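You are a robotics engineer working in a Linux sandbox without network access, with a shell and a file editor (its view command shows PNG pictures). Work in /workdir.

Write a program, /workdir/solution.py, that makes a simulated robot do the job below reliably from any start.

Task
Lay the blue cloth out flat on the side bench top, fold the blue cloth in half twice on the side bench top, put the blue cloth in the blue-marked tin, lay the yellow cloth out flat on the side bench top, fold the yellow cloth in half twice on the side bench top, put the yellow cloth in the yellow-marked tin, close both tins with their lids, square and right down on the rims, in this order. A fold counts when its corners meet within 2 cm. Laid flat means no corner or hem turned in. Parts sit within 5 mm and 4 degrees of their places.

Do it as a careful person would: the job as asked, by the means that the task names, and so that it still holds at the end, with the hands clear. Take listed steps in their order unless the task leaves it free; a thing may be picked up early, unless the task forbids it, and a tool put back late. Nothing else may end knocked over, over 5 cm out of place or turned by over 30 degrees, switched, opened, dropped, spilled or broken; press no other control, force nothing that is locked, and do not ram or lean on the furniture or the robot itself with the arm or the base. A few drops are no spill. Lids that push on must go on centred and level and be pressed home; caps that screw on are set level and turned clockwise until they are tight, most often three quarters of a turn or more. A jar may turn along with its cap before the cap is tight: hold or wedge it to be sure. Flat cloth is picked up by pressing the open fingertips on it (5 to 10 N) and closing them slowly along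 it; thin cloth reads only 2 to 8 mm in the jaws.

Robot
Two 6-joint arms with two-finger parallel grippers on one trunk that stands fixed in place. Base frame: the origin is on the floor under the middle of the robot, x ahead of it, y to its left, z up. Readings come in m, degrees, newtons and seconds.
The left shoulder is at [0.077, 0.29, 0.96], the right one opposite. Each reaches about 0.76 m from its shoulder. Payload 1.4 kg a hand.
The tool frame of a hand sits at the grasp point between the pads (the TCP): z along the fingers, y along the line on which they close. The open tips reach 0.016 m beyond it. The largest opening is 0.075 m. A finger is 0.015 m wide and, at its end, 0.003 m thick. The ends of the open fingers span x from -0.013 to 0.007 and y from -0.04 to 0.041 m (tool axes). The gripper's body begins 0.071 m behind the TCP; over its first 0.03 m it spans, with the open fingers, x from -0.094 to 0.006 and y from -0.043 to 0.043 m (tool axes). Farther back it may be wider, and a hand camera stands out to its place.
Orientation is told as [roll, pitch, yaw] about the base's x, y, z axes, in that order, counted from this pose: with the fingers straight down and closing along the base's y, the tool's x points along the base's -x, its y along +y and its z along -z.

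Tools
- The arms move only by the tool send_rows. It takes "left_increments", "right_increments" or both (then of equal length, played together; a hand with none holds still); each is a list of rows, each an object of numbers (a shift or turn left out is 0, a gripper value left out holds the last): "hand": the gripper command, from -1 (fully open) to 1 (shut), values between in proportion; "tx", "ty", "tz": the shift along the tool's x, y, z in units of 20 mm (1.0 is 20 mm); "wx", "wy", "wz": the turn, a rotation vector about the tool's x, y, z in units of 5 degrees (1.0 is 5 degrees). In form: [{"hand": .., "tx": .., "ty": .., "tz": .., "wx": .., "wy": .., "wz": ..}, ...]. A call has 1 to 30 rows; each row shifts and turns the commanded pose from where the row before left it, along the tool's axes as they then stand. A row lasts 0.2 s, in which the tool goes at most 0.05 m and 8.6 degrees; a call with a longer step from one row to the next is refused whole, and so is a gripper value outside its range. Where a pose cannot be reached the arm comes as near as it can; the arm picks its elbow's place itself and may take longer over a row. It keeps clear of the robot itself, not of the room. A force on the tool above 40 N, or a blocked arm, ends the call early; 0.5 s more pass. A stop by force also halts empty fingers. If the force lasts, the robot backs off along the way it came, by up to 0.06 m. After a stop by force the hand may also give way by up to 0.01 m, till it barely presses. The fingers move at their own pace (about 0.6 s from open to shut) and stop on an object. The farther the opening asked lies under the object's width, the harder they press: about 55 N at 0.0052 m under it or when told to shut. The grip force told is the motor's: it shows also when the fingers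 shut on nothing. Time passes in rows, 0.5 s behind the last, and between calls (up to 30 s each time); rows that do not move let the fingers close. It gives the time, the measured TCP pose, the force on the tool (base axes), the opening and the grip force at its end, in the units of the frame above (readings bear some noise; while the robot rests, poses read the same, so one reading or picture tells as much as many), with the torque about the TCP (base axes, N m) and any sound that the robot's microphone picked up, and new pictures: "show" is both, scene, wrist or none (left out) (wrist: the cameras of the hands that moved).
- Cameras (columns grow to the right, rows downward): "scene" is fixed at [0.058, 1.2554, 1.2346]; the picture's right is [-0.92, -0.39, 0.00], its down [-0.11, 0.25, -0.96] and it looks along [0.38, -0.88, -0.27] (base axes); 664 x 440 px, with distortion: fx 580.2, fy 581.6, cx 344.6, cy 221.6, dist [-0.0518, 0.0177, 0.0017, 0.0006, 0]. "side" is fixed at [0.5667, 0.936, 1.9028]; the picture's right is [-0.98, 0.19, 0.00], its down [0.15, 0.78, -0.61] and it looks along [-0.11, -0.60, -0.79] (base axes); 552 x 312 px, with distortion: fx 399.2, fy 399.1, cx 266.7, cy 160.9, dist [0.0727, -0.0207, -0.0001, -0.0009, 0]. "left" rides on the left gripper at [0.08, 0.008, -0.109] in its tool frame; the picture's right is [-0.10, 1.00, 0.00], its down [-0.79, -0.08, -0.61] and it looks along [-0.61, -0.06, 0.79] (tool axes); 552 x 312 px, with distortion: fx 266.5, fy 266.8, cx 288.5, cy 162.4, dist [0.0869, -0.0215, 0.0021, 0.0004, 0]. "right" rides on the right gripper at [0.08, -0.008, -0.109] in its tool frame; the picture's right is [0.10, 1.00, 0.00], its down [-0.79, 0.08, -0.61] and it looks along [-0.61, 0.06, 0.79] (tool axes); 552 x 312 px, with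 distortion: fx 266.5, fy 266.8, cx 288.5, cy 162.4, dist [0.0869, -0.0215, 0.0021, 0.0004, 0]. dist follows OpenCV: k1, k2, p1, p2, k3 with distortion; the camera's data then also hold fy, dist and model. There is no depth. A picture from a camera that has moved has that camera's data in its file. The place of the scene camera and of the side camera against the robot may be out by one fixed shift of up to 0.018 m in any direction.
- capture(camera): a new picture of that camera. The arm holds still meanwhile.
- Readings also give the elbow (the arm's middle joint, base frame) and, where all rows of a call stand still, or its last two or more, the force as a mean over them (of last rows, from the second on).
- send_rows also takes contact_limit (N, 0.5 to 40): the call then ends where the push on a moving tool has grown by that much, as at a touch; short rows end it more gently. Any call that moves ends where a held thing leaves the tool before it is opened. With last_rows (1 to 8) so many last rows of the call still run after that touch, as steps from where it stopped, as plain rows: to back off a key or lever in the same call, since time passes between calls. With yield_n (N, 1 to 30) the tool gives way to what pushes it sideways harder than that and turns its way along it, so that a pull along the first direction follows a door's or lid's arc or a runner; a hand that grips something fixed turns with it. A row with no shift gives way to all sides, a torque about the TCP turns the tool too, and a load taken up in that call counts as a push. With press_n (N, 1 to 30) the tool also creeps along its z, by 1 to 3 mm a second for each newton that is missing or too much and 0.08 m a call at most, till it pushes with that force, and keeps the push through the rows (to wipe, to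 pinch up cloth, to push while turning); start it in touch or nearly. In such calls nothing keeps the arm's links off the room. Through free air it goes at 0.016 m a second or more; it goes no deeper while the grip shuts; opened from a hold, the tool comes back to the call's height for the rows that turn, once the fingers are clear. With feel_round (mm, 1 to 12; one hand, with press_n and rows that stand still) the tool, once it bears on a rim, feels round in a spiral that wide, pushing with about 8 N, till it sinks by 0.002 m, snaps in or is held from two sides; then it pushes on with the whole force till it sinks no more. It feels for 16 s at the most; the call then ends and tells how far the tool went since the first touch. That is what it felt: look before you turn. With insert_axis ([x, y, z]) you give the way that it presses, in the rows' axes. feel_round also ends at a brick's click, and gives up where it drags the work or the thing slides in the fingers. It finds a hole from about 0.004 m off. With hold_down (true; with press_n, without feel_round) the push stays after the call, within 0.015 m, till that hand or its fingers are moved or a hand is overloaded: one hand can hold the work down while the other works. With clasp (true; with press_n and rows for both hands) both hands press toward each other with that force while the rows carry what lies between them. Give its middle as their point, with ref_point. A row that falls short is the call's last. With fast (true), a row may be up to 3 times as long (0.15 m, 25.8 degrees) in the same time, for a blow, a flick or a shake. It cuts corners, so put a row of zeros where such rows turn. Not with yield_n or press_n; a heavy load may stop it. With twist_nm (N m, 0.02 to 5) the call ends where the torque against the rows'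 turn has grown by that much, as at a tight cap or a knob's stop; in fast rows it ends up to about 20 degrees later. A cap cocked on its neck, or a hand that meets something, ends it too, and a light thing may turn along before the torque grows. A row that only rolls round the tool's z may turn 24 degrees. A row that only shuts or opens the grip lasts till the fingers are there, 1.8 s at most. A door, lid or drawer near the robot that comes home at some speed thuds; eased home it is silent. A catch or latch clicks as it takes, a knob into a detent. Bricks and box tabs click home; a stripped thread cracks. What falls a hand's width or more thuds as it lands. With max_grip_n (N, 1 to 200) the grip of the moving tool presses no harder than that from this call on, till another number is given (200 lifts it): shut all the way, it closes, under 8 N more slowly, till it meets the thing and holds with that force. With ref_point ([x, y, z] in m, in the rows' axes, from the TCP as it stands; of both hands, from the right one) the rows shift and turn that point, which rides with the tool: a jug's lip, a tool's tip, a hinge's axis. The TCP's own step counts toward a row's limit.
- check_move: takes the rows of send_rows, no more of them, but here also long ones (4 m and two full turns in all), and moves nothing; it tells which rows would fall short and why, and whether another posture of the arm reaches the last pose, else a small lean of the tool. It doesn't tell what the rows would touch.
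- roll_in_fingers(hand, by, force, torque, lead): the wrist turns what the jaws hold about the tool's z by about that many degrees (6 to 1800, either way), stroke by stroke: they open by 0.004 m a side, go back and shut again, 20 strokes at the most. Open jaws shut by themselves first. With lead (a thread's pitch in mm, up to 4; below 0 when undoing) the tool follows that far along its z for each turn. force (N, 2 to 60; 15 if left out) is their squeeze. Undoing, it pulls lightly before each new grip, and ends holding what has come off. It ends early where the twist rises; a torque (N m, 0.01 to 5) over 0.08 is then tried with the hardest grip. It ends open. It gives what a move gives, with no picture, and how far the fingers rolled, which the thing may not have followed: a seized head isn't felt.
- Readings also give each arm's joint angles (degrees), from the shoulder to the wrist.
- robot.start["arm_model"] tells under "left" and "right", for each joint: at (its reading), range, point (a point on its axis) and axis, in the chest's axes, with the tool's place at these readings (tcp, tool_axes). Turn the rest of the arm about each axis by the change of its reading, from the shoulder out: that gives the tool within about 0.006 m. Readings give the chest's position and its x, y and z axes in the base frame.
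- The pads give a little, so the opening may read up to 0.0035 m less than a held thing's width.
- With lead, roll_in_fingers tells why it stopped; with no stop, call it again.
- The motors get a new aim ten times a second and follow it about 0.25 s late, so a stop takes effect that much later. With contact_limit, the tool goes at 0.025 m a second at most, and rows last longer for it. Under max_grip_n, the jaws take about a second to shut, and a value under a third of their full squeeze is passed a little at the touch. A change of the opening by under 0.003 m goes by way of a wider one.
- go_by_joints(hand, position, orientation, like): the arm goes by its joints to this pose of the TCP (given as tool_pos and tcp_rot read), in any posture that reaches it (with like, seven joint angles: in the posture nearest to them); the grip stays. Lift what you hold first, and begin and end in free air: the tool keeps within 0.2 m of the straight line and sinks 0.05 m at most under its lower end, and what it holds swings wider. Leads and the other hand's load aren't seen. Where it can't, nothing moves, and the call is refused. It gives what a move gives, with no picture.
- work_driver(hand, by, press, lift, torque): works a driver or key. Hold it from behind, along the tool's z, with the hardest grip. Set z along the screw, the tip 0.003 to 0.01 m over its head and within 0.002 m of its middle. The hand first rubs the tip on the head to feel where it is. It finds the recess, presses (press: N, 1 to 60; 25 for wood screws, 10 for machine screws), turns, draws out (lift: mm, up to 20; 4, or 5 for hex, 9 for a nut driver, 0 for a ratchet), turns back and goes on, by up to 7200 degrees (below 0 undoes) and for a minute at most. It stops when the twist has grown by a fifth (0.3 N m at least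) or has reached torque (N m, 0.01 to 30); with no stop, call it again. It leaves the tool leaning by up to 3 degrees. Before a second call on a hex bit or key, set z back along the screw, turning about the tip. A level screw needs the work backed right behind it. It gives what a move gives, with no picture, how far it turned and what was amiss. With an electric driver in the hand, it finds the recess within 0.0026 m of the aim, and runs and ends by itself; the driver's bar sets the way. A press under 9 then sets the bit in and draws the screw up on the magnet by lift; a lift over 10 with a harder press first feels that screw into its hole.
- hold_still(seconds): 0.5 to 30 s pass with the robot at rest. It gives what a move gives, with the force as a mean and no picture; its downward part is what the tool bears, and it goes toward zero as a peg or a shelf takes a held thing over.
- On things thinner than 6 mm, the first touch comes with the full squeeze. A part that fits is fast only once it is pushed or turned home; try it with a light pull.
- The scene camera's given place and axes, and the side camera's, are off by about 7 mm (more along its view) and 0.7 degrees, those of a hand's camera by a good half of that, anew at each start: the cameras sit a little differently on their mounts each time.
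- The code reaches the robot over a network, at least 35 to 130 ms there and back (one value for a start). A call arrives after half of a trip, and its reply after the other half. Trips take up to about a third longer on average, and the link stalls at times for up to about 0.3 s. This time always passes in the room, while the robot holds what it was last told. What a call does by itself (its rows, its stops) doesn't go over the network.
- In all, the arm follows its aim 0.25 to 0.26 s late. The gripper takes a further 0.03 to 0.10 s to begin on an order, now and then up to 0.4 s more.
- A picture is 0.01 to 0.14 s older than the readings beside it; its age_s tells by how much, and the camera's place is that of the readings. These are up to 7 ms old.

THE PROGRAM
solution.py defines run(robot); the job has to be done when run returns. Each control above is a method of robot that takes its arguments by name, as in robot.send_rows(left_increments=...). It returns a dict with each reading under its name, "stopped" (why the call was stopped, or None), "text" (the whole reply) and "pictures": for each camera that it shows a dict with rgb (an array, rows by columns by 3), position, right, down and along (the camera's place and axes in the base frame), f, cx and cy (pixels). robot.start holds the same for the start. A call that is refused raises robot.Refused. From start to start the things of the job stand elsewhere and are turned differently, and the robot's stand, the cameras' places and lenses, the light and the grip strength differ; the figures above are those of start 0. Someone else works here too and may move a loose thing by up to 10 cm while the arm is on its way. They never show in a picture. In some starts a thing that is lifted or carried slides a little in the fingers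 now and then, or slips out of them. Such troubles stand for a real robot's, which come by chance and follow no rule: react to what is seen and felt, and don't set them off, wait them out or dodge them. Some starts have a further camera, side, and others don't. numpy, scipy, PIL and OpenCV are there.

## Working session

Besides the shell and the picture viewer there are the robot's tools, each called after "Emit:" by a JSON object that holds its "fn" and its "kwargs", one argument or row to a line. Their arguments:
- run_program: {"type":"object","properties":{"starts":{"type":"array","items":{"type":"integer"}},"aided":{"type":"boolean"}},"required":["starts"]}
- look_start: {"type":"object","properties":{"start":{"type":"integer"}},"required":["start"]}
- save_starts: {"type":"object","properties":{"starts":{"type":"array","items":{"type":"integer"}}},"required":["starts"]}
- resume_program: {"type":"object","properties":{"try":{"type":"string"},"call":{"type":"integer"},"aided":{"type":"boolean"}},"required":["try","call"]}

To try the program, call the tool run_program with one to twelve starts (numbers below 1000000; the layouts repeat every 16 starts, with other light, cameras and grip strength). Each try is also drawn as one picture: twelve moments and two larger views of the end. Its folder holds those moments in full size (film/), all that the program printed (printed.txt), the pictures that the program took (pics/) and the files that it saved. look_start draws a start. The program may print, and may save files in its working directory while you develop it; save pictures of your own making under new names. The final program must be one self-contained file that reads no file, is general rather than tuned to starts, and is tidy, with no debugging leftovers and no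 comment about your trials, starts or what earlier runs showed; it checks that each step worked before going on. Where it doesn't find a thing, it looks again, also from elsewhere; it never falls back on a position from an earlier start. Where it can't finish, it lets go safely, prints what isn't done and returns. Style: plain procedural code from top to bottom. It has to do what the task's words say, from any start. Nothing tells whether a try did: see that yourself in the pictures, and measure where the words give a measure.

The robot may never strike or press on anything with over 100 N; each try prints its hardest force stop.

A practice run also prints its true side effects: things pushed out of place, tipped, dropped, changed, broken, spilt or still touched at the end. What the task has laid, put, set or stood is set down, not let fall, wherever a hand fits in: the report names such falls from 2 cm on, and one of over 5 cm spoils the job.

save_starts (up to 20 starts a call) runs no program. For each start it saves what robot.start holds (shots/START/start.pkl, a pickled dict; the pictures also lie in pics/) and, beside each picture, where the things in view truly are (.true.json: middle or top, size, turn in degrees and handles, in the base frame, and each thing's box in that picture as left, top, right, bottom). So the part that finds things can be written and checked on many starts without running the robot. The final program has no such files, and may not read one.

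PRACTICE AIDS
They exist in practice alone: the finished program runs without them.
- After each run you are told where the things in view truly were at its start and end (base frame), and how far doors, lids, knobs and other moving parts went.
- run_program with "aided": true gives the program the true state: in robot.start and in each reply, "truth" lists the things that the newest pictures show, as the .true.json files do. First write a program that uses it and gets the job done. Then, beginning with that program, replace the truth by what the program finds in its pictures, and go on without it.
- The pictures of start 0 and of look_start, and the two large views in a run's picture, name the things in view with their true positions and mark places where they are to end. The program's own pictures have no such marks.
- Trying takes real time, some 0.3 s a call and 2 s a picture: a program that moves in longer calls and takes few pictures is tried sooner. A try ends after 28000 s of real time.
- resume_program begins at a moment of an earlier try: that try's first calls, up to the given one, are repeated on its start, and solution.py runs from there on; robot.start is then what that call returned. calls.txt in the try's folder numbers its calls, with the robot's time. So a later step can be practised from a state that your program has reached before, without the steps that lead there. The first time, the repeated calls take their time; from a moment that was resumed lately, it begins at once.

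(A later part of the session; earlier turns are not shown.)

```bash
cd /workdir/dev; cat p3_cloth.py p4_hold.py
```

```text
# ---------------------------------------------------------------- seeing cloth

CLOTH = 0.235  # side of a cloth
TIN, TIN_HEIGHT = 0.168, 0.04
MAP_STEP = 0.001
SEAM = {"blue": 0.04, "yellow": 0.025}  # least contrast of the seam along a hem


def cloth_pixels(view, colour):
    """Mask of the pixels that are more than half cloth of this colour."""
    red, green, blue = np.moveaxis(np.log(cv2.GaussianBlur(view["rgb"].astype(np.float32), (0, 0), 0.8) + 4), 2, 0)
    if colour == "blue":
        return (blue - red > 0.03) & grown(opened(tint(view, colour), 2), 3)
    wood = np.median(np.r_[0.3, (green - blue)[tint(view, "wood")][::10]])
    return (green - blue > wood + 0.24) & grown(opened(tint(view, colour), 2), 13)


def cloth_and_ground(view, colour, inside_tin=False):
    """Masks of the pixels that show this cloth and of those that show what it lies on."""
    clear = ~grown(ARMS[view["hand"]]["fingers"], 7)
    own = cloth_pixels(view, colour)
    ground = grown(opened((tint(view, "wood") | tint(view, COLOURS[colour == "blue"])) & ~own, 2), 5) | inside_tin
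    return own & clear, ground & ~own & clear


def in_tins(points, margin):
    """Mask of the points that lie over a tin or within the margin of one."""
    a, b = STATE["tins"].values()
    along = unit(b - a)
    off = points[..., :2] - (a + b) / 2
    return (np.abs(off @ along) < (distance(a, b) + TIN) / 2 + margin) & (np.abs(off @ [-along[1], along[0]]) < TIN / 2 + margin)


def find_bench(views):
    """Note the x of the bench's near and far edge, where the wood's warm colour begins and ends."""
    points = grid(np.mean(list(STATE["tins"].values()), axis=0) + [0, 0.18], 0.42, 0.002)[:, 180:240]
    steps, seen = 0, 0
    for view in views:
        clear = sample(view, ~grown(ARMS[view["hand"]]["fingers"] | tint(view, "blue") | tint(view, "yellow"), 9), points) > 0.99
        warmth = sample(view, np.log((view["rgb"][..., 0] + 10.0) / (view["rgb"][..., 2] + 10.0)), points)
        steps += ((warmth[4:] - warmth[:-4]) * clear[4:] * clear[:-4]).sum(1)
        seen += (clear[4:] * clear[:-4]).sum(1)
    steps, x, half = ndimage.gaussian_filter1d(steps / (seen + 60), 1), points[2:-2, 0, 0], len(points) // 2
    STATE["near"], STATE["far"] = x[steps[:half].argmax()], x[half + steps[half:].argmin()]


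def cloth_shape(views, colour, middle, half=0.26, height=0.001, step=MAP_STEP, inside_tin=False):
    """The cloth's footprint as the views agree on it, or None."""
    points = grid(middle, half, step, height)
    cloth, bare = np.sum([[sample(view, mask, points) for mask in cloth_and_ground(view, colour, inside_tin)] for view in views], axis=0)
    share = cloth / np.maximum(cloth + bare, 0.9)
    mask = cv2.GaussianBlur(share, (0, 0), 0.8) > 1 - 0.5 / np.sqrt(np.maximum(cloth + bare, 1))
    parts = blobs(closed(mask, 3) & (in_tins(points, 0.0) == inside_tin), 0.0008 / step ** 2)
    if not parts:
        return None
    contour = max(cv2.findContours(parts[0].astype(np.uint8), cv2.RETR_EXTERNAL, cv2.CHAIN_APPROX_NONE)[0], key=len)[:, 0]
    ring = ndimage.gaussian_filter1d(points[contour[:, 1], contour[:, 0], :2], 1.0, axis=0, mode="wrap")
    ring = np.vstack([ring, ring[:1]])
    length = np.r_[0, np.cumsum(np.linalg.norm(np.diff(ring, axis=0), axis=1))]
    outline = np.stack([np.interp(np.arange(0, length[-1], 0.001), length, ring[:, k]) for k in (0, 1)], -1)
    filled = ndimage.binary_fill_holes(parts[0])
    return dict(outline=outline, points=points[..., :2], mask=filled, area=filled.sum() * step ** 2,
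                middle=points[filled][:, :2].mean(0), bare=bare)


def cross(a, b):
    return a[..., 0] * b[..., 1] - a[..., 1] * b[..., 0]


def fit_line(points):
    """A point on the best line, its direction from the first point to the last, and the scatter about it."""
    middle = points.mean(0)
    way = np.linalg.svd(points - middle, full_matrices=False)[2][0]
    return middle, way * np.sign(way @ (points[-1] - points[0])), cross(points - middle, way).std()


def meeting(a, b):
    """Where two lines (point, direction) meet."""
    return a[0] + a[1] * cross(b[0] - a[0], b[1]) / (cross(a[1], b[1]) or 1e-9)


def along_ring(values, width, axis=0):
    return ndimage.gaussian_filter1d(np.asarray(values, float), width, axis=axis, mode="wrap")


def stitch_brightness(view, colour):
    """A picture in which the pale thread stands out from the cloth."""
    return np.log(view["rgb"] @ ([0.6, 0.4, 0.0] if colour == "blue" else [0.0, 0.3, 0.7]) + 5)


def stitching(view, colour, outline):
    """For each point of the outline, the contrast of a hem's seam just inside it, and how well the view shows that."""
    tangent = np.roll(outline, -4, 0) - np.roll(outline, 4, 0)
    inward = np.c_[-tangent[:, 1], tangent[:, 0], np.zeros(len(outline))] / np.linalg.norm(tangent, axis=1)[:, None]
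    points = np.c_[outline, np.full(len(outline), STATE["bench_z"] + 0.001)]
    depths = np.arange(-0.008, 0.008, 0.0005)[:, None, None]
    cloth = cloth_pixels(view, colour)
    edge = along_ring(0.008 - sample(view, cloth, points + depths * inward).sum(0) * 0.0005, 2)
    across = points + (depths + 0.006 + edge[:, None]) * inward
    shown = sample(view, ~grown(ARMS[view["hand"]]["fingers"], 5), across).min(0) * (np.abs(edge) < 0.007)
    profile = along_ring(sample(view, stitch_brightness(view, colour), across), 4, axis=1)
    ridge = (profile[11:19] - np.maximum(profile[6:14], profile[16:24])).max(0)
    way = view["place"] - points
    return ridge, ndimage.minimum_filter1d(shown, 13, mode="wrap") * way[:, 2] * 0.25 ** 3 / (way * way).sum(1) ** 2


def read_hems(shape, views, colour):
    """Mark the points of the outline that are hem and not fold."""
    ridge, weight = np.array([stitching(view, colour, shape["outline"]) for view in views]).transpose(1, 0, 2)
    shape["views"], shape["shown"] = views, weight.sum(0)
    shape["seam"] = (np.clip(ridge / SEAM[colour], -1, 3) * weight).sum(0) / (shape["shown"] + 0.01)
    shape["hem"] = shape["seam"] > 0.8


def find_vertices(shape):
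    """Indices of the outline's kinks, and the angle by which it turns left at each of its points."""
    outline = shape["outline"]
    ahead, behind = np.roll(outline, -12, 0) - outline, outline - np.roll(outline, 12, 0)
    bend = along_ring(np.arctan2(cross(behind, ahead), (ahead * behind).sum(1)), 1)
    size = np.abs(bend)
    return np.nonzero((size > 35 * DEG) & (size == ndimage.maximum_filter1d(size, 17, mode="wrap")))[0], bend


def find_corners(shape):
    """Indices of the cloth's own corners on the outline: two hems meet there at about a right angle."""
    vertices, bend = find_vertices(shape)
    return [k for k in vertices if 60 * DEG < bend[k] < 112 * DEG
            and all(shape["hem"].take(k + way * np.arange(8, 20), mode="wrap").mean() > 0.5 for way in (1, -1))]


def find_hems(shape):
    """Stretches (first index, last index) of the outline that run along one hem."""
    count = len(shape["outline"])
    hem = ndimage.grey_closing(shape["hem"].astype(np.uint8), 19, mode="wrap") > 0
    hem[find_vertices(shape)[0]] = False
    breaks = np.nonzero(~hem)[0]
    return [(first, last) for first, last in zip(breaks, np.roll(breaks, -1)) if (last - first) % count > 30]


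def plan_views(hand, targets, count, sharp):
    """Poses from which the hand's camera sees the targets steeply and from different sides; sharp asks for near ones."""
    rng = STATE["chance"]
    middle = (targets.min(0) + targets.max(0)) / 2
    points = np.c_[targets, np.full(len(targets), STATE["bench_z"])]
    out = heading(middle - ARMS[hand]["base"][:2])
    clear = np.pad(~grown(ARMS[hand]["fingers"], 25)[12:-12, 12:-12], 12).astype(np.float32)
    options = []
    for _ in range(2500):
        aim = above(middle + rng.uniform(0, 0.7) * (targets[rng.integers(len(targets))] - middle), 0)
        upright = aim, attitude(out + rng.uniform(-100, 100) * DEG, rng.uniform(-36, 10) * DEG)
        rotation = leant(upright, max(rng.uniform(-20, 45), 0) * DEG, out)[1]
        pose = viewing_pose(hand, aim, rng.uniform(0.21, 0.45), rotation, rng.uniform(-0.36, -0.2))
        if pose[0][2] < STATE["bench_z"] + CLEAR + 0.005 or leeway(hand, pose) < 2.5 * DEG:
            continue
        view = dict(ARMS[hand]["lens"])
        view["place"], view["axes"] = lens_pose(hand, pose)
        reach = np.linalg.norm(view["place"] - points, axis=1)
        steep = (view["place"][2] - aim[2]) / reach
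        options.append((pose, view["place"], sample(view, clear, points[None])[0] * steep * (0.21 / reach) ** (1.5 if sharp else 0.3)))
        if len(options) == 250:
            break
    poses, places, wanted = [], [], np.ones(len(targets))
    for _ in range(count if options else 0):
        pose, place, seen = max(options, key=lambda o: (o[2] @ wanted) * (0.1 + min([0.12] + [distance(o[1], p) for p in places])))
        poses.append(pose)
        places.append(place)
        wanted *= np.exp(-2.5 * seen)
    poses.sort(key=lambda pose: solve(hand, pose)[5])
    return poses if ARMS[hand]["joints"][5] < 0 else poses[::-1]


def views_of(hand, targets, count, sharp=False):
    return [look(hand) for pose in plan_views(hand, targets, count, sharp) if travel({hand: pose}, gaps={hand: OPEN}, rest=2)]


def around(middle, radius):
    return np.array([middle[:2] + radius * toward(angle) for angle in np.arange(0, 360, 20) * DEG])


def survey_cloth(colour, height=0.001):
    """Look at the cloth until all of its outline has been seen from close by."""
    targets, views, shape = STATE["cloths"][colour], [], None
    for count in (2, 3, 2, 2):
        views += views_of("left", targets, count, shape is not None)
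        middle, rough = (targets.mean(0), True) if shape is None else (shape["middle"], False)
        shape = cloth_shape(views, colour, middle, height=height) if views else None
        if shape is None:
            search_bench()
            targets = STATE["cloths"][colour]
            continue
        read_hems(shape, views, colour)
        STATE["cloths"][colour] = targets = shape["outline"][::20]
        if not rough:
            targets = shape["outline"][shape["shown"] < 0.05][::8]
            if len(targets) < 8:
                break
    return shape


def find_cloths(views):
    """Note roughly where the cloths lie."""
    middle = np.mean(list(STATE["tins"].values()), axis=0)
    for colour in COLOURS:
        shape = cloth_shape(views, colour, middle + [0, 0.35], 0.5, 0.01, 0.004)
        if shape is not None:
            STATE["cloths"][colour] = shape["outline"][::25]


def search_bench():
    """Sweep the left hand's camera along the bench for the cloths."""
    x = (STATE["near"] + STATE["far"]) / 2
    y = max(tin[1] for tin in STATE["tins"].values())
    find_cloths([view for spot in ([x - 0.1, y + 0.3], [x - 0.1, y + 0.52], [x + 0.08, y + 0.5])
                 for view in views_of("left", around(np.array(spot), 0.15), 1)])


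# ---------------------------------------------------------------- pinching cloth

PINCH_GAP = 0.042
PINCH_PUSH = 8.0  # friction adds about 3 N


def clear_of_tins(pose):
    centres, radii = ball_centres(pose), HAND_BALLS[:, 3]
    low = centres[:, 2] - radii < STATE["bench_z"] + TIN_HEIGHT + 0.005
    return not in_tins(centres[low], radii[low] + 0.005).any()


def has_room(hand, pose, allowance=0.0):
    return leeway(hand, pose) > -allowance * 2 and clearance({hand: pose}) > ARM_ROOM - allowance and clear_of_tins(pose)


def closing_pose(grip, part, height=0.0):
    """The pose when the jaws have shut by this part.

    Two fingers on the cloth close evenly and pinch up its top layer. In a scoop the inner finger
    stays and pins all layers, and the hand tilts to keep the outer one on the bench, under their hems.
    """
    outer, inner = grip["bite"]
    if not grip["layers"]:
        return tip_pose((outer + inner) / 2, height, grip["rotation"])
    gap = distance(outer, inner) * (1 - part)
    tilt = min(np.arctan2(0.001 + 0.00065 * grip["layers"], gap) - 2.7 * DEG, 7 * DEG)
    pose = tip_pose(inner + (outer - inner) * (1 - part) / 2, height + np.sin(tilt) * gap / 2, grip["rotation"])
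    return leant(pose, tilt, heading(inner - outer))


def find_bite(grip, mask):
    """The places (outer, inner) of the two fingertips nearest to the grip's target, or None."""
    points, target = grip["points"], grip["target"]
    across = toward(grip["yaw"] + np.pi / 2)
    if grip["layers"]:
        strip = (points[mask & (np.abs(cross(points - target, across)) < 0.008)] - target) @ across
        if len(strip) < 600:
            return None
        way = -np.sign(strip.mean())
        edge = target + way * across * np.percentile(way * strip, 99)
        return edge + way * across * 0.012, edge - way * across * (grip["gap"] - 0.003)
    depth = ndimage.distance_transform_edt(mask) * MAP_STEP
    rows, columns = np.round(across * grip["gap"] / 2 / MAP_STEP).astype(int)
    room = np.minimum(np.roll(depth, (rows, columns), (0, 1)), np.roll(depth, (-rows, -columns), (0, 1)))
    spot = points.reshape(-1, 2)[np.where(room >= grip["margin"], np.linalg.norm(points - target, axis=2), 1).argmin()]
    if distance(spot, target) > 0.025 + grip["gap"] / 2:
        return None
    return sorted([spot + across * grip["gap"] / 2, spot - across * grip["gap"] / 2], key=lambda tip: distance(tip, target))


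def make_grip(hand, shape, target, yaw, lean=0, **details):
    """A pinch with this yaw next to the target, or None; a scoop, if layers are given.

    It leans by as nearly this many degrees as the hand can. Its margin is from the cloth's edge to a fingertip.
    """
    row, column = np.round((target - shape["points"][0, 0]) / MAP_STEP).astype(int)
    half = int(2.4 * details.get("gap", PINCH_GAP) / MAP_STEP)
    near = np.s_[max(row - half, 0):row + half, max(column - half, 0):column + half]
    grip = dict(points=shape["points"][near], mask=shape["mask"][near], target=target, yaw=yaw,
                gap=PINCH_GAP, layers=0, margin=0.012, hover=0.018, push=PINCH_PUSH) | details
    grip["bite"] = find_bite(grip, grip["mask"])
    if grip["bite"] is None or in_tins(np.array(grip["bite"]), 0.022).any():
        return None
    for angle in sorted(range(-21, 43, 3), key=lambda angle: abs(angle - lean)):
        grip.update(rotation=attitude(yaw, angle * DEG), cost=abs(angle * DEG) + distance(grip["bite"][0], target) / 0.02)
        poses = closing_pose(grip, 1), closing_pose(grip, 0, 0.04)
        if all(leeway(hand, pose) > DEG for pose in poses) and clear_of_tins(poses[0]):
            return grip
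    return None


def find_grips(hand, shape, target):
    """All ways for the hand to pinch the cloth next to the target."""
    yaws = heading(target - ARMS[hand]["base"][:2]) + np.arange(-105, 106, 15) * DEG
    return [grip for yaw in yaws if (grip := make_grip(hand, shape, target, yaw))]


def opening(hand):
    return STATE["reply"][hand + "_finger_gap"]


def holds(hand):
    return opening(hand) > 0.0004


def follow_edge(grip, own, bare):
    """Shift the grip's target and mask to where the cloth's edge shows now; tell whether it was found."""
    off = np.linalg.norm(grip["points"] - grip["target"], axis=2)
    if grip["mask"][off < 0.025].all():
        return (bare & shrunk(grip["mask"], 15)).sum() < 300
    seen = (own * 0.6 - bare) * np.exp(-(off / 0.03) ** 2)
    area = np.pad(grip["mask"] * 2.0 - 1, 35, mode="edge")
    score = cv2.matchTemplate(area.astype(np.float32), seen.astype(np.float32), cv2.TM_CCORR) / (np.abs(seen).sum() + 30)
    shifts = 35 - np.indices(score.shape)
    best = (score - 0.004 * np.hypot(*shifts)).argmax()
    shift = shifts.reshape(2, -1)[:, best]
    print("   follow", shift, "%.2f" % score.flat[best])
    mask = ndimage.shift(grip["mask"], shift, order=0, mode="nearest")
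    grip.update(target=grip["target"] + shift * MAP_STEP, mask=grown(mask, 15) & ~bare & (mask | own))
    return score.flat[best] > 0.45


def bite_with_room(hand, grip, planned):
    """The bite at the grip's target, or nearer to the planned place if the hand has no room there; or None."""
    for part in (0, 0.3, 0.6, 1):
        bite = find_bite(dict(grip, target=grip["target"] + (planned - grip["target"]) * part), grip["mask"])
        if bite and all(has_room(hand, closing_pose(dict(grip, bite=bite), 0, height), 0.006) for height in (0, 0.03)):
            return bite
    return None


def approach(hand, colour, grip):
    """Look at the place from close by and bring the open fingertips just over it."""
    rotation, spot = grip["rotation"], np.mean(grip["bite"], axis=0)
    lookouts = [within_reach(hand, tip_pose(spot - back * toward(grip["yaw"]), 0.058, rotation)) for back in (0.03, 0.015, 0)]
    lookout = next((pose for pose in lookouts if has_room(hand, pose)), lookouts[-1])
    if not (travel({hand: within_reach(hand, tip_pose(spot, 0.08, rotation))}, gaps={hand: OPEN}) and move({hand: lookout}, rest=2)):
        return False
    view = look(hand)
    level = np.dstack([grip["points"], np.full(grip["mask"].shape, STATE["bench_z"] + 0.001)])
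    found = follow_edge(grip, *(sample(view, mask, level) > 0.5 for mask in cloth_and_ground(view, colour)))
    bite = found and bite_with_room(hand, grip, spot)
    if not bite:
        print("the cloth isn't where it was seen", found, find_bite(grip, grip["mask"]) is not None)
        grip["bite"] = find_bite(grip, grip["mask"]) or grip["bite"]
        rise([hand], CLEAR)
        return False
    grip["bite"] = bite
    high, low = closing_pose(grip, 0, 0.05), closing_pose(grip, 0, grip["hover"])
    play({hand: straight(aimed(hand), high, 2) + straight(high, low, 3)}, gaps={hand: distance(*bite)}, rest=2)
    settle({hand: low}, 0.0015)
    return not cut_short()


def shut_on(grips):
    """Press the fingertips down and shut them slowly; return the hands that got nothing, open and lifted again."""
    push = max(grip["push"] for grip in grips.values())
    slants = {hand: 0.25 * unit(grip["bite"][1] - grip["bite"][0]) for hand, grip in grips.items() if grip["layers"]}
    widths = {hand: distance(*grip["bite"]) for hand, grip in grips.items()}
    steps = int(min(widths.values()) / 0.0035)  # the jaws don't follow shorter ones
    parts = np.delete(np.linspace(0, 1, steps + 1), -2).repeat(2)
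    for attempt in range(10):  # a ply that slides in the closing jaws ends the call
        paths = {hand: [closing_pose(grip, part) for part in parts] for hand, grip in grips.items()}
        count = 1 if attempt else 5
        done = play({hand: straight(aimed(hand), path[0], count) + path[:1] * 2 for hand, path in paths.items()},
                    push=[0] * count + [push / 2, push], rest=1, free=False) \
            and play(paths, {hand: widths[hand] * (1 - parts) for hand in grips}, push, slants, rest=2, free=False)
        if done or "left the tool" not in cut_short():
            break
        for hand in grips:
            ARMS[hand]["gap"] = opening(hand)
        parts = parts[parts >= min([1] + [1 - (opening(hand) - 0.003) / widths[hand] for hand in grips])]
    for hand in grips:
        DEV(hand, grips[hand])
    done = done and move({hand: here(hand, 0.01) for hand in grips}, stride=0.005, rest=3)
    for hand, grip in grips.items():
        if done and grip["layers"] and opening(hand) > 0.005:  # cloth that lies flat between the tips wedges them
            print("wedged", opening(hand), STATE["reply"][hand + "_gripper_force"])
            play({hand: paths[hand][-1:] * 5 + [closing_pose(grip, 1, 0.009)]},
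                 {hand: [0] * 2 + [0.016] * 7 + [0.012, 0.008, 0.004, 0]}, rest=10, free=False)
    missed = [hand for hand in grips if not (done and holds(hand))]
    if missed:
        move({hand: closing_pose(grips[hand], 1, 0.012) for hand in missed}, gaps={hand: PINCH_GAP for hand in missed}, rest=2)
        rise(missed, 0.06, stride=0.02)
    return missed


def pinch(colour, grips, tries=3):
    """Pinch the cloth with one hand or with both at once, trying again with a wider bite where it fails."""
    missed = list(grips)
    for _ in range(tries):
        if not all(approach(hand, colour, grips[hand]) for hand in missed):
            return False
        missed = shut_on({hand: grips[hand] for hand in missed})
        if not missed:
            return all(holds(hand) for hand in grips)
        for hand in missed:
            grips[hand]["gap"] += 0.007
    return False


def release(shifts, gap=PINCH_GAP, push=0.0):
    """Open the fingers while the hands shift, which smooths the pinched cloth out."""
    play({hand: [aimed(hand)] * 2 + straight(aimed(hand), (aimed(hand)[0] + np.r_[shift, 0], aimed(hand)[1]), 10)
          for hand, shift in shifts.items()},
         gaps={hand: np.r_[0, np.linspace(0, gap, 10)] for hand in shifts}, push=[push / 2, push], rest=1, free=False)


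def carry(route, stride=0.025, **options):
    """Move the hands in step through a list of their poses; tell whether they still hold cloth."""
    paths = {hand: [] for hand in route[0]}
    last = {hand: aimed(hand) for hand in paths}
    for goals in map(apart, route):
        count = max(steps_between(last[hand], goals[hand], stride) for hand in paths)
        for poses in zip(*(straight(last[hand], goals[hand], count) for hand in paths)):
            for hand, pose in apart(dict(zip(paths, poses))).items():
                paths[hand].append(pose)
        last = goals
    return play(paths, free=False, **options) and all(holds(hand) for hand in paths)


def here(hand, height, shift=0.0):
    """The hand's present pose, with the fingertips at this height and shifted."""
    return tip_pose(tip_of(aimed(hand))[:2] + shift, height, aimed(hand)[1])


def work_spot(colour, depth=CLOTH, wanted=0.02):
    """The middle of a place for cloth of this depth: near the robot, between the tins and the other cloth."""
    x = max(STATE["near"] + 0.04 + depth / 2, ARMS["left"]["base"][0] + 0.345)
    lowest = max(tin[1] for tin in STATE["tins"].values()) + TIN / 2 + CLOTH / 2 + 0.045
    y = max(wanted, lowest + 0.035)
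    for other, outline in STATE["cloths"].items():
        beside = outline[np.abs(outline[:, 0] - x) < depth / 2 + 0.04]
        if other != colour and len(beside):
            y = min(y, beside[:, 1].min() - CLOTH / 2 - 0.04)
    return np.array([x, max(y, lowest)])


def set_down(colour):
    """Lower cloth that the hands may still hold on to the free part of the bench and let go."""
    shut = [hand for hand in HANDS if ARMS[hand]["gap"] == 0]
    if not shut:
        return
    tips = np.array([tip_of(measured(hand)) for hand in shut])
    if any(holds(hand) for hand in shut):
        if tips[:, 2].max() > STATE["bench_z"] + 0.1:
            shift = work_spot(colour) - tips[:, :2].mean(0)
            carry([{hand: here(hand, 0.22, shift) for hand in shut}])
        carry([{hand: here(hand, 0.02) for hand in shut}])
    release({hand: np.zeros(2) for hand in shut})
    rise(shut, 0.08, stride=0.02)


# ---------------------------------------------------------------- holding an edge with both hands

def jaws(grip):
    """Where the fingertips meet."""
    return tip_of(closing_pose(grip, 1))[:2]


def tilted_away(hand, grips, drag):
    """The pose in which a hand that holds its grip leaves room for the other one, or None.

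    The first pinch drags the other hand's place closer by so much.
    """
    grip, other = grips[hand], grips[OTHER[hand]]
    between = unit(jaws(other) - jaws(grip))
    for spare, lean, way in itertools.product((0.02, 0.003), range(0, 57, 8), (heading(between), -SIDE[hand] * np.pi / 2)):
        pose = within_reach(hand, leant(closing_pose(grip, 1, 0.006), lean * DEG, way))
        if leeway(hand, pose) > 0 and clear_of_tins(pose) and all(
                clearance({hand: pose, OTHER[hand]: tip_pose(jaws(other) - between * drag, height, other["rotation"])}) > ARM_ROOM + spare
                for height in (0, 0.04, 0.08)):
            return pose
    return None


def plan_hold(shape, edges):
    """The best grips on the two ends of one of the edges (cost, end, end, shortfall), or None.

    The edge is to be turned to run along y. Then the hands have the plan's rotations, and the edge
    faces along x (way +1) or against it (way -1). Jaws that close along the corners' diagonals leave the fewest waves.
    """
    options, known = [], {}
    for cost, first, last, shortfall in edges:
        for ends, shift in (((first, last), shortfall / 2), ((last, first), -shortfall / 2)):
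            twist = wrap(np.pi / 2 - heading(ends[0] - ends[1]))
            way = 1 if cross(ends[0] - ends[1], shape["middle"] - ends[1]) > 0 else -1
            if abs(twist) > 115 * DEG:
                continue
            keys = [(hand, *end) for hand, end in zip(HANDS, ends)]
            for key in set(keys) - set(known):
                known[key] = find_grips(key[0], shape, np.array(key[1:]))
            for pair in itertools.product(*(known[key] for key in keys)):
                wanted = np.array([grip["yaw"] + twist for grip in pair])
                yaws = np.clip(wanted, -55 * DEG, 55 * DEG)
                effort = (2 * abs(wanted - yaws) + 1.2 * abs(yaws - np.array([-45, 45]) * way * DEG)).sum()
                options.append(dict(cost=cost + (effort + sum(grip["cost"] for grip in pair) + abs(twist)) / 2,
                                    grips=dict(zip(HANDS, pair)), yaws=yaws, way=way, shift=shift))
    for plan in sorted(options, key=lambda plan: plan["cost"])[:400]:
        for first in HANDS:
            if tilted_away(first, plan["grips"], 0.022):
                return dict(plan, first=first, line=toward(np.pi / 2), rotations=dict(zip(HANDS, map(attitude, plan["yaws"]))))
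    return None


def pinch_both(colour, plan):
    """Pinch with both hands at once, or one after the other where they are too close for that."""
    grips, first = plan["grips"], plan["first"]
    if all(clearance({hand: closing_pose(grip, 0, 0.018 if hand == first else height) for hand, grip in grips.items()})
           > ARM_ROOM + 0.016 for height in (0.018, 0.08)):
        return pinch(colour, {hand: grips[hand] for hand in (first, OTHER[first])})
    return pinch(colour, {first: grips[first]}) and any(
        (pose := tilted_away(first, grips, drag)) and carry([{first: pose}]) and pinch(colour, {OTHER[first]: grips[OTHER[first]]}, 2)
        for drag in (0.022, 0, -0.008))


def span():
    return distance(*(tip_of(measured(hand)) for hand in HANDS))


def edge_at(plan, middle, height):
    """Poses of the hands that hold the edge along the plan's line, with its middle there."""
    return {hand: tip_pose(middle + SIDE[hand] * plan["line"] * plan["width"] / 2, height, plan["rotations"][hand]) for hand in HANDS}


def hang(plan, middle, height):
    """Lift the pinched edge to this place, turn it to run along the plan's line and pull it taut."""
    plan["width"] = span()
    first, last = {hand: here(hand, 0.05) for hand in HANDS}, edge_at(plan, middle + overhang(plan), height)
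    route = [first]
    for k, poses in enumerate(zip(*(straight(first[hand], last[hand], 4) for hand in HANDS))):
        left, right = (tip_of(pose)[:2] for pose in poses)
        route.append({hand: tip_pose((left + right) / 2 + SIDE[hand] * unit(left - right) * plan["width"] / 2,
                                     max(height * (0.55, 0.8, 0.95, 1)[k], 0.13), pose[1]) for hand, pose in zip(HANDS, poses)})
    if not carry(route, rest=3):
        return False
    while plan["width"] < 1.3 * CLOTH and span() > plan["width"] - 0.01:
        plan["width"] += 0.013
        if not carry([edge_at(plan, middle + overhang(plan), height)], stride=0.004, rest=2):
            return False
    print("taut at %.3f of %.3f" % (span(), plan["width"]))
    plan["width"] = span() + 0.004
    return True


def overhang(plan):
    """The shift that keeps a long held edge away from the tins."""
    return np.array([0, max(plan["width"] - CLOTH, 0) / 2])


def slip_off(shifts):
    """Open the fingers just above the cloth, so that scooped hems unfold, and draw the hands outward and up."""
    move({hand: here(hand, 0.014, shift * 0.3) for hand, shift in shifts.items()}, gaps={hand: 0.022 for hand in shifts},
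         stride=0.004, rest=2, free=False)
    move({hand: within_reach(hand, here(hand, 0.035, shift * 0.7)) for hand, shift in shifts.items()}, stride=0.01, free=False)
    rise(shifts, 0.08)
```

```bash
cd /workdir/dev; cat p5_flat.py
```

```text
# ---------------------------------------------------------------- laying flat

SPANS = np.array([[[0, 3], [1, 2]], [[0, 1], [3, 2]], [[0, 2], [1, 3]]])  # between corners: across, along and diagonal


def spread(plan, middle):
    """Lift the cloth by the held edge and lay it down, trailing behind that edge.

    The hands come down backward, which lays out the tips that dangle beyond them.
    """
    way, gap = np.array([plan["way"], 0]), max(grip["gap"] for grip in plan["grips"].values())
    first, last = middle - way * (CLOTH / 2 + 0.07), middle + way * (CLOTH / 2 - 0.03)
    first[0] = max(first[0], STATE["near"] - 0.03, ARMS["left"]["base"][0] + 0.18)
    route = ((first + way * 0.01, 0.215), (first + way * 0.06, 0.19), (first + way * 0.12, 0.155), (last - way * 0.01, 0.036), (last, 0.026))
    if not (hang(plan, first, CLOTH + 0.03) and carry([edge_at(plan, spot + overhang(plan), up) for spot, up in route], stride=0.02)):
        return False
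    outward = {hand: unit((plan["rotations"][hand] @ grip["rotation"].T @ np.r_[grip["bite"][0] - grip["bite"][1], 0])[:2])
               for hand, grip in plan["grips"].items()}
    slant = {hand: unit(way + SIDE[hand] * plan["line"]) for hand in HANDS}
    if not carry([{hand: here(hand, 0.004, -0.02 * slant[hand]) for hand in HANDS}], stride=0.005, rest=1):
        return False
    print("laid")
    release({hand: outward[hand] * gap / 2 + 0.022 * slant[hand] for hand in HANDS}, gap, 5)
    iron(outward)
    return rise(HANDS, 0.08, stride=0.02)


def iron(ways):
    """Brush the open fingers outward over the tips that stand up beyond them, and press those flat."""
    steps = ((0, 0.005), (0, 0.009), (0, 0.009), (0.005, 0.008), (0.01, 0.007), (0.013, 0.005), (0.013, 0))
    play({hand: [within_reach(hand, tip_pose(tip_of(measured(hand))[:2] + way * out, up, aimed(hand)[1])) for out, up in steps]
          for hand, way in ways.items()}, push=[0] * len(steps) + [2], rest=3, free=False)


def draw_out(colour, shape):
    """Lift the heap by a corner, or else by a tip of it, and trail it over the free part of the bench."""
    corners, (vertices, bend) = find_corners(shape), find_vertices(shape)
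    options = [(grip["cost"] + 2 * (k not in corners) + (not shape["hem"][k]) + STATE["chance"].uniform(0, 0.7)
                + tried_before(grip["target"]), grip)
               for k in list(vertices[bend[vertices] > 0]) + list(range(0, len(bend), 80))
               for grip in find_grips("left", shape, shape["outline"][k])]
    if not options:
        return False
    grip = min(options, key=lambda option: option[0])[1]
    STATE["tried"].append(grip["target"])
    if not pinch(colour, {"left": grip}):
        return False
    tail, head = work_spot(colour) + [0.05, -0.1], work_spot(colour) + [-0.04, 0.17]
    rotation = attitude(np.clip(yaw_of(aimed("left")[1]), -50 * DEG, 20 * DEG))
    top = tip_pose(tail, 0.33, rotation)
    up = [here("left", 0.05), here("left", 0.2, (shape["middle"] - grip["target"]) / 2), straight(here("left", 0.33), top, 2)[0], top]
    down = [tip_pose(tail + (head - tail) * part, height, rotation) for part, height in ((0.2, 0.25), (0.9, 0.03), (1, 0.008))]
    if not (carry([{"left": pose} for pose in up], stride=0.03, rest=3) and carry([{"left": pose} for pose in down])):
        return False
    release({"left": unit(head - tail) * PINCH_GAP / 2})
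    return rise(["left"], 0.08, stride=0.02)


def tried_before(target):
    """The extra cost of a target for the attempts that have just failed near it."""
    return 2.5 * sum(distance(target, tried) < 0.03 for tried in STATE["tried"])


def rated_edges(shape):
    """Pairs of outline points to spread the cloth by, the best first: ends of a hem, or tips far apart."""
    outline, corners, (vertices, bend) = shape["outline"], find_corners(shape), find_vertices(shape)
    pairs = []
    for first, last in find_hems(shape):
        length = (last - first) % len(outline) * 0.001
        if 0.13 < length < 1.1 * CLOTH:
            loose = [k not in corners for k in (first, last)]
            pairs.append((max(CLOTH - length, 0) / 0.025 + 1.5 * sum(loose), first, last, (CLOTH - length) * (loose[1] - loose[0])))
    for a, b in itertools.combinations(vertices[bend[vertices] > 0], 2):
        if distance(outline[a], outline[b]) > 0.16:
            pairs.append((10 - 8 * distance(outline[a], outline[b]) + sum(k not in corners for k in (a, b)), a, b, 0))
    return sorted([(cost + STATE["chance"].uniform(0, 0.7) + tried_before(outline[a]) + tried_before(outline[b]),
                    outline[a], outline[b], *rest) for cost, a, b, *rest in pairs], key=lambda edge: edge[0])


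def find_quad(shape):
    """Corners of the four-sided figure that fits the outline: near right, far right, far left, near left."""
    outline = shape["outline"]
    middle, _, angle = cv2.minAreaRect(outline.astype(np.float32))
    sides = []
    for normal in wrap(angle * DEG, np.pi / 2) + np.array([2, 3, 0, 1]) * np.pi / 2:
        out, along = (outline - middle) @ toward(normal), (outline - middle) @ toward(normal + np.pi / 2)
        sides.append(fit_line(outline[out.max() - out < np.minimum(along.max() - np.abs(along) - 0.01, out.max())]))
    return np.array([meeting(sides[k], sides[(k + 1) % 4]) for k in range(4)])


def off_outline(shape, points):
    return np.linalg.norm(shape["outline"] - points[:, None], axis=2).min(1)


def corner_indices(shape):
    """Indices of the outline's farthest points along its diagonals: near right, far right, far left, near left."""
    quad = find_quad(shape)
    return [(shape["outline"] @ diagonal(quad, k)).argmax() for k in range(4)]


def diagonal(quad, k):
    return unit(unit(quad[k] - quad[k - 1]) + unit(quad[k] - quad[(k + 1) % 4]))


def outline_corners(shape):
    return shape["outline"][corner_indices(shape)]


def tip_angle(colour, shape, tip, out):
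    """The angle of the outline at a corner that points this way, in the view that shows it best."""
    def merit(view):
        way = view["place"] - above(tip, 0)
        shown = sample(view, ~grown(ARMS[view["hand"]]["fingers"], 9), grid(tip - out * 0.015, 0.04, 0.004)).mean()
        return shown ** 8 * way[2] / (way @ way) ** 2

    near = cloth_shape([max(shape["views"], key=merit)], colour, tip, 0.075, 0.002, 0.0007)
    if near is None:
        return np.pi
    reach = np.where(np.linalg.norm(near["outline"] - tip, axis=1) < 0.03, near["outline"] @ out, -1)
    steps = reach.argmax() + np.arange(-25, 26)
    outline = np.roll(near["outline"], -round(steps[reach.take(steps, mode="wrap") > reach.max() - 0.005].mean()), 0)
    return np.arccos(unit(outline[6:13].mean(0) - outline[0]) @ unit(outline[-12:-5].mean(0) - outline[0]) * 0.9999)


def corner_faults(colour, shape):
    """For each corner of a spread cloth: whether it is turned in, which blunts it, and how far it falls short of a full square's."""
    quad, corners = find_quad(shape), outline_corners(shape)
    angles = np.array([tip_angle(colour, shape, corners[k], diagonal(quad, k)) for k in range(4)])
    short = np.array([np.sort(slack(shape)[(SPANS == k).any(2)])[:2].mean() for k in range(4)])
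    print("flat? area %.2f" % (shape["area"] / CLOTH ** 2), np.round(slack(shape).ravel() * 1e3), np.round(angles / DEG), np.round(short * 1e3))
    return angles > 152 * DEG, short


def slack(shape):
    """By how much the corners are too close together, for each of the SPANS."""
    ends = outline_corners(shape)[SPANS]
    return CLOTH * np.sqrt([[1], [1], [2]]) - np.linalg.norm(ends[:, :, 0] - ends[:, :, 1], axis=2)


def stances(hand, spots, other):
    """Lists of poses in which the hand presses its shut fingertips on the spots, leaning away from the other place."""
    base, found = ARMS[hand]["base"], []
    far = max(spots, key=lambda spot: distance(spot, base))
    for yaw, lean in itertools.product((0, -45, 45, -90, 90), (0, 16, 32)):
        upright = tip_pose(far, 0.01, attitude(heading(far - base[:2]) + yaw * DEG))
        rotation = within_reach(hand, leant(upright, lean * DEG, heading(other - spots[0])))[1]
        poses = [tip_pose(spot, 0, rotation) for spot in spots]
        if all(leeway(hand, pose) > 0 and clear_of_tins(pose) for pose in poses):
            found.append((np.arccos(min(-rotation[2, 2], 1)) + abs(yaw) * DEG / 6, poses))
    return found


def put_down(hand, pose, push):
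    """Bring the shut fingertips down on a place and press."""
    high, low = (within_reach(hand, (pose[0] + up * UP, pose[1])) for up in (0.07, 0.018))
    if not (travel({hand: high}, gaps={hand: 0}) and move({hand: low}, stride=0.02, rest=2)):
        return False
    settle({hand: low}, 0.003)
    return play({hand: straight(aimed(hand), pose, 4) + [pose] * 2}, push=[0, 0, 0, 0, push / 2, push], free=False)


def stroke(lines, push):
    """Press a hand's shut fingertips on the start of each of two lines and draw them along, both at once."""
    for line in lines:
        while in_tins(line[1], 0.022) and distance(*line) > 0.004:
            line[1] += unit(line[0] - line[1]) * 0.004
    options = [(a[0] + b[0], dict(zip(hands, (a[1], b[1])))) for hands in (HANDS, HANDS[::-1]) for a, b in
               itertools.product(stances(hands[0], lines[0], lines[1][0]), stances(hands[1], lines[1], lines[0][0]))]
    for _, poses in sorted(options, key=lambda option: option[0]):
        if all(clearance({hand: within_reach(hand, (first[0] + up * UP, first[1])) for (hand, (first, _)), up in zip(poses.items(), lifts)})
               > ARM_ROOM + 0.012 for lifts in ((0, 0), (0, 0.07), (0.08, 0.08))):
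            if all(put_down(hand, first, push) for hand, (first, _) in poses.items()):
                play({hand: straight(*ends, 5) for hand, ends in poses.items()}, push=push, rest=2, free=False)
                print("  stroked", *[(hand[0], np.round(tip_of(a)[:2], 2), round(distance(a[0], b[0]) * 1e3), fingers(hand, tip_of(a)[:2], unit(b[0] - a[0])[:2]).split("inner")[1][:-7]) for hand, (a, b) in poses.items()])
            rise(HANDS, 0.03, stride=0.015)
            return rise(HANDS, CLEAR, gaps=dict.fromkeys(HANDS, PINCH_GAP))
    print("no stance")
    return False


def stretch(shape):
    """Draw apart the pairs of corners between which the cloth is slackest."""
    corners, quad, short = outline_corners(shape), find_quad(shape), slack(shape)
    worst = short.max(1).argmax()
    for ends, length in zip(SPANS[worst], short[worst]):
        if length > 0.004:
            spots = [corners[k] - diagonal(quad, k) * 0.014 for k in ends]
            stroke([[a, a + unit(a - b) * (length / 2 + 0.016)] for a, b in (spots, spots[::-1])], 4)


def riding(hand, spot, frames):
    """Lists of poses, each with its cost, in which the hand presses on the spot while the cloth slides through the frames."""
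    found = []
    for yaw, lean in itertools.product(np.arange(-180, 180, 20) * DEG, (0, 14 * DEG, 26 * DEG)):
        upright = [composed(frame, tip_pose(spot, 0, attitude(yaw))) for frame in frames]
        if all(abs(solve(hand, pose)[5]) < 115 * DEG for pose in upright):
            poses = [within_reach(hand, leant(pose, lean, np.pi)) for pose in upright]
            if all(leeway(hand, pose) > 0 and clear_of_tins(pose) for pose in poses):
                found.append((max(np.arccos(min(-pose[1][2, 2], 1)) for pose in poses), poses))
    return found


def slide(goals, ahead=0.0, stride=0.014):
    """Slide the cloth on under both hands' fingertips."""
    line = unit(tip_of(goals["left"]) - tip_of(goals["right"]))[:2]
    return move({hand: within_reach(hand, (pose[0] + [ahead, 0, 0], pose[1])) for hand, pose in goals.items()}, stride,
                push=3, slants={hand: 0.3 * SIDE[hand] * line for hand in HANDS}, rest=1, free=False)


def comb(colour, shape, k):
    """Slide a corner whose tip is tucked under just past the bench's edge and back, so that the edge hooks the tip out."""
    quad, home = find_quad(shape), work_spot(colour)
    out, middle = diagonal(quad, k), quad.mean(0)
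    tip = quad[k] - out * np.clip(2 * (quad[k] - outline_corners(shape)[k]) @ out, 0.021, 0.043)
    swing = np.copysign(V["comb"] * DEG, out[1]) - heading(out)
    edge = np.array([STATE["near"] - (turn(swing * UP)[:2, :2] @ (tip - middle))[0], home[1]])
    stops = [(middle + (home - middle) * part, swing * part) for part in (0, 1 / 3, 2 / 3, 1)]
    stops += [(edge - [0.012, 0], swing), (home, np.copysign(135 * DEG, out[1]) - heading(out))]
    frames = [composed((np.r_[spot, 0], turn(angle * UP)), (-np.r_[middle, 0], np.eye(3))) for spot, angle in stops]
    options = [(a[0] + b[0], dict(zip(hands, (a[1], b[1])))) for hands in (HANDS, HANDS[::-1]) for a, b in
               itertools.product(riding(hands[0], tip - out * 0.05, frames), riding(hands[1], quad[k - 2] + out * 0.05, frames))]
    for _, paths in sorted(options, key=lambda option: option[0]):
        route, (lead, other) = [dict(zip(paths, poses)) for poses in zip(*paths.values())], paths
        lifted = [{hand: (pose[0] + up * UP, pose[1]) for (hand, pose), up in zip(route[0].items(), (0, 0.07))}]
        if all(clearance(poses) > ARM_ROOM + 0.012 for poses in route + lifted):
            break
    else:
        print("no stance to comb", len(options))
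        return False
    print("comb", k, "swing %.0f lead %s cost %.0f" % (swing / DEG, lead, _ / DEG), np.round((tip - quad[k]) @ out * 1e3), "near", round(STATE["near"] * 1e3))
    if all(put_down(hand, route[0][hand], 3) for hand in paths) and all(slide(goals) for goals in route[1:4]):
        for beyond in V["beyond"]:
            ahead = 0.012 - beyond
            for _ in range(2):  # the hands lag behind
                slide(route[4], ahead)
                ahead = 0.012 - beyond - np.clip((tip_of(measured(lead)) - tip_of(aimed(lead)))[0], 0, 0.015)
            EAR("out")
            if not slide(route[4], 0.06, V["pace"]):
                break
            EAR("in")
        else:
            slide(route[3])
            slide(route[5])
    rise(HANDS, 0.03, stride=0.015)
    rise(HANDS, CLEAR, gaps=dict.fromkeys(HANDS, PINCH_GAP))
    STATE["cloths"][colour] = around(home, 0.16)
    return True


def respread(colour, shape, edges):
    """Spread the cloth by the best of these edges, or draw it out with one hand where two can't hold it."""
    plan = plan_hold(shape, edges)
    if plan is None:
        done = draw_out(colour, shape)
    else:
        print("plan: way", plan["way"], "cost %.1f" % plan["cost"])
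        STATE["tried"] += [grip["target"] for grip in plan["grips"].values()]
        done = pinch_both(colour, plan) and spread(plan, work_spot(colour) + [0, plan["shift"]])
    if done:
        STATE["cloths"][colour], STATE["tried"] = around(work_spot(colour), 0.16), []


def flatten(colour, shape, tolerance):
    """Tell whether the cloth lies flat; if it doesn't, spread or stretch it once."""
    edges = rated_edges(shape)[:8]
    if shape["area"] > 0.8 * CLOTH ** 2:
        (tucked, short), corners, worst = corner_faults(colour, shape), outline_corners(shape), slack(shape).max()
        if max(worst, 0.024 * tucked.any()) < tolerance + 0.002 * STATE["stretches"] and shape["area"] > 0.96 * CLOTH ** 2:
            return True
        if tucked.any() and worst < 0.06 and STATE["combings"] < 1 + tucked.sum():
            STATE["combings"] += 1
            if any(comb(colour, shape, k) for k in (1, 2, 0, 3)[::(-1) ** STATE["combings"]] if tucked[k]):
                return False
        if not tucked.any() and worst < 0.045 and STATE["stretches"] < 2:
            stretch(shape)
            STATE["stretches"] += 1
            return False
        faults = np.maximum(3 * tucked, np.clip(short / 0.01, 0, 4)) + list(map(tried_before, corners))
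        edges = [(cost + 4, *rest) for cost, *rest in edges[:3]] + [
            (faults[ends].sum() + STATE["chance"].uniform(0, 1), *corners[ends], 0) for ends in SPANS[:2].reshape(4, 2)]
    STATE.update(stretches=0, combings=0)
    respread(colour, shape, edges)
    return False
```

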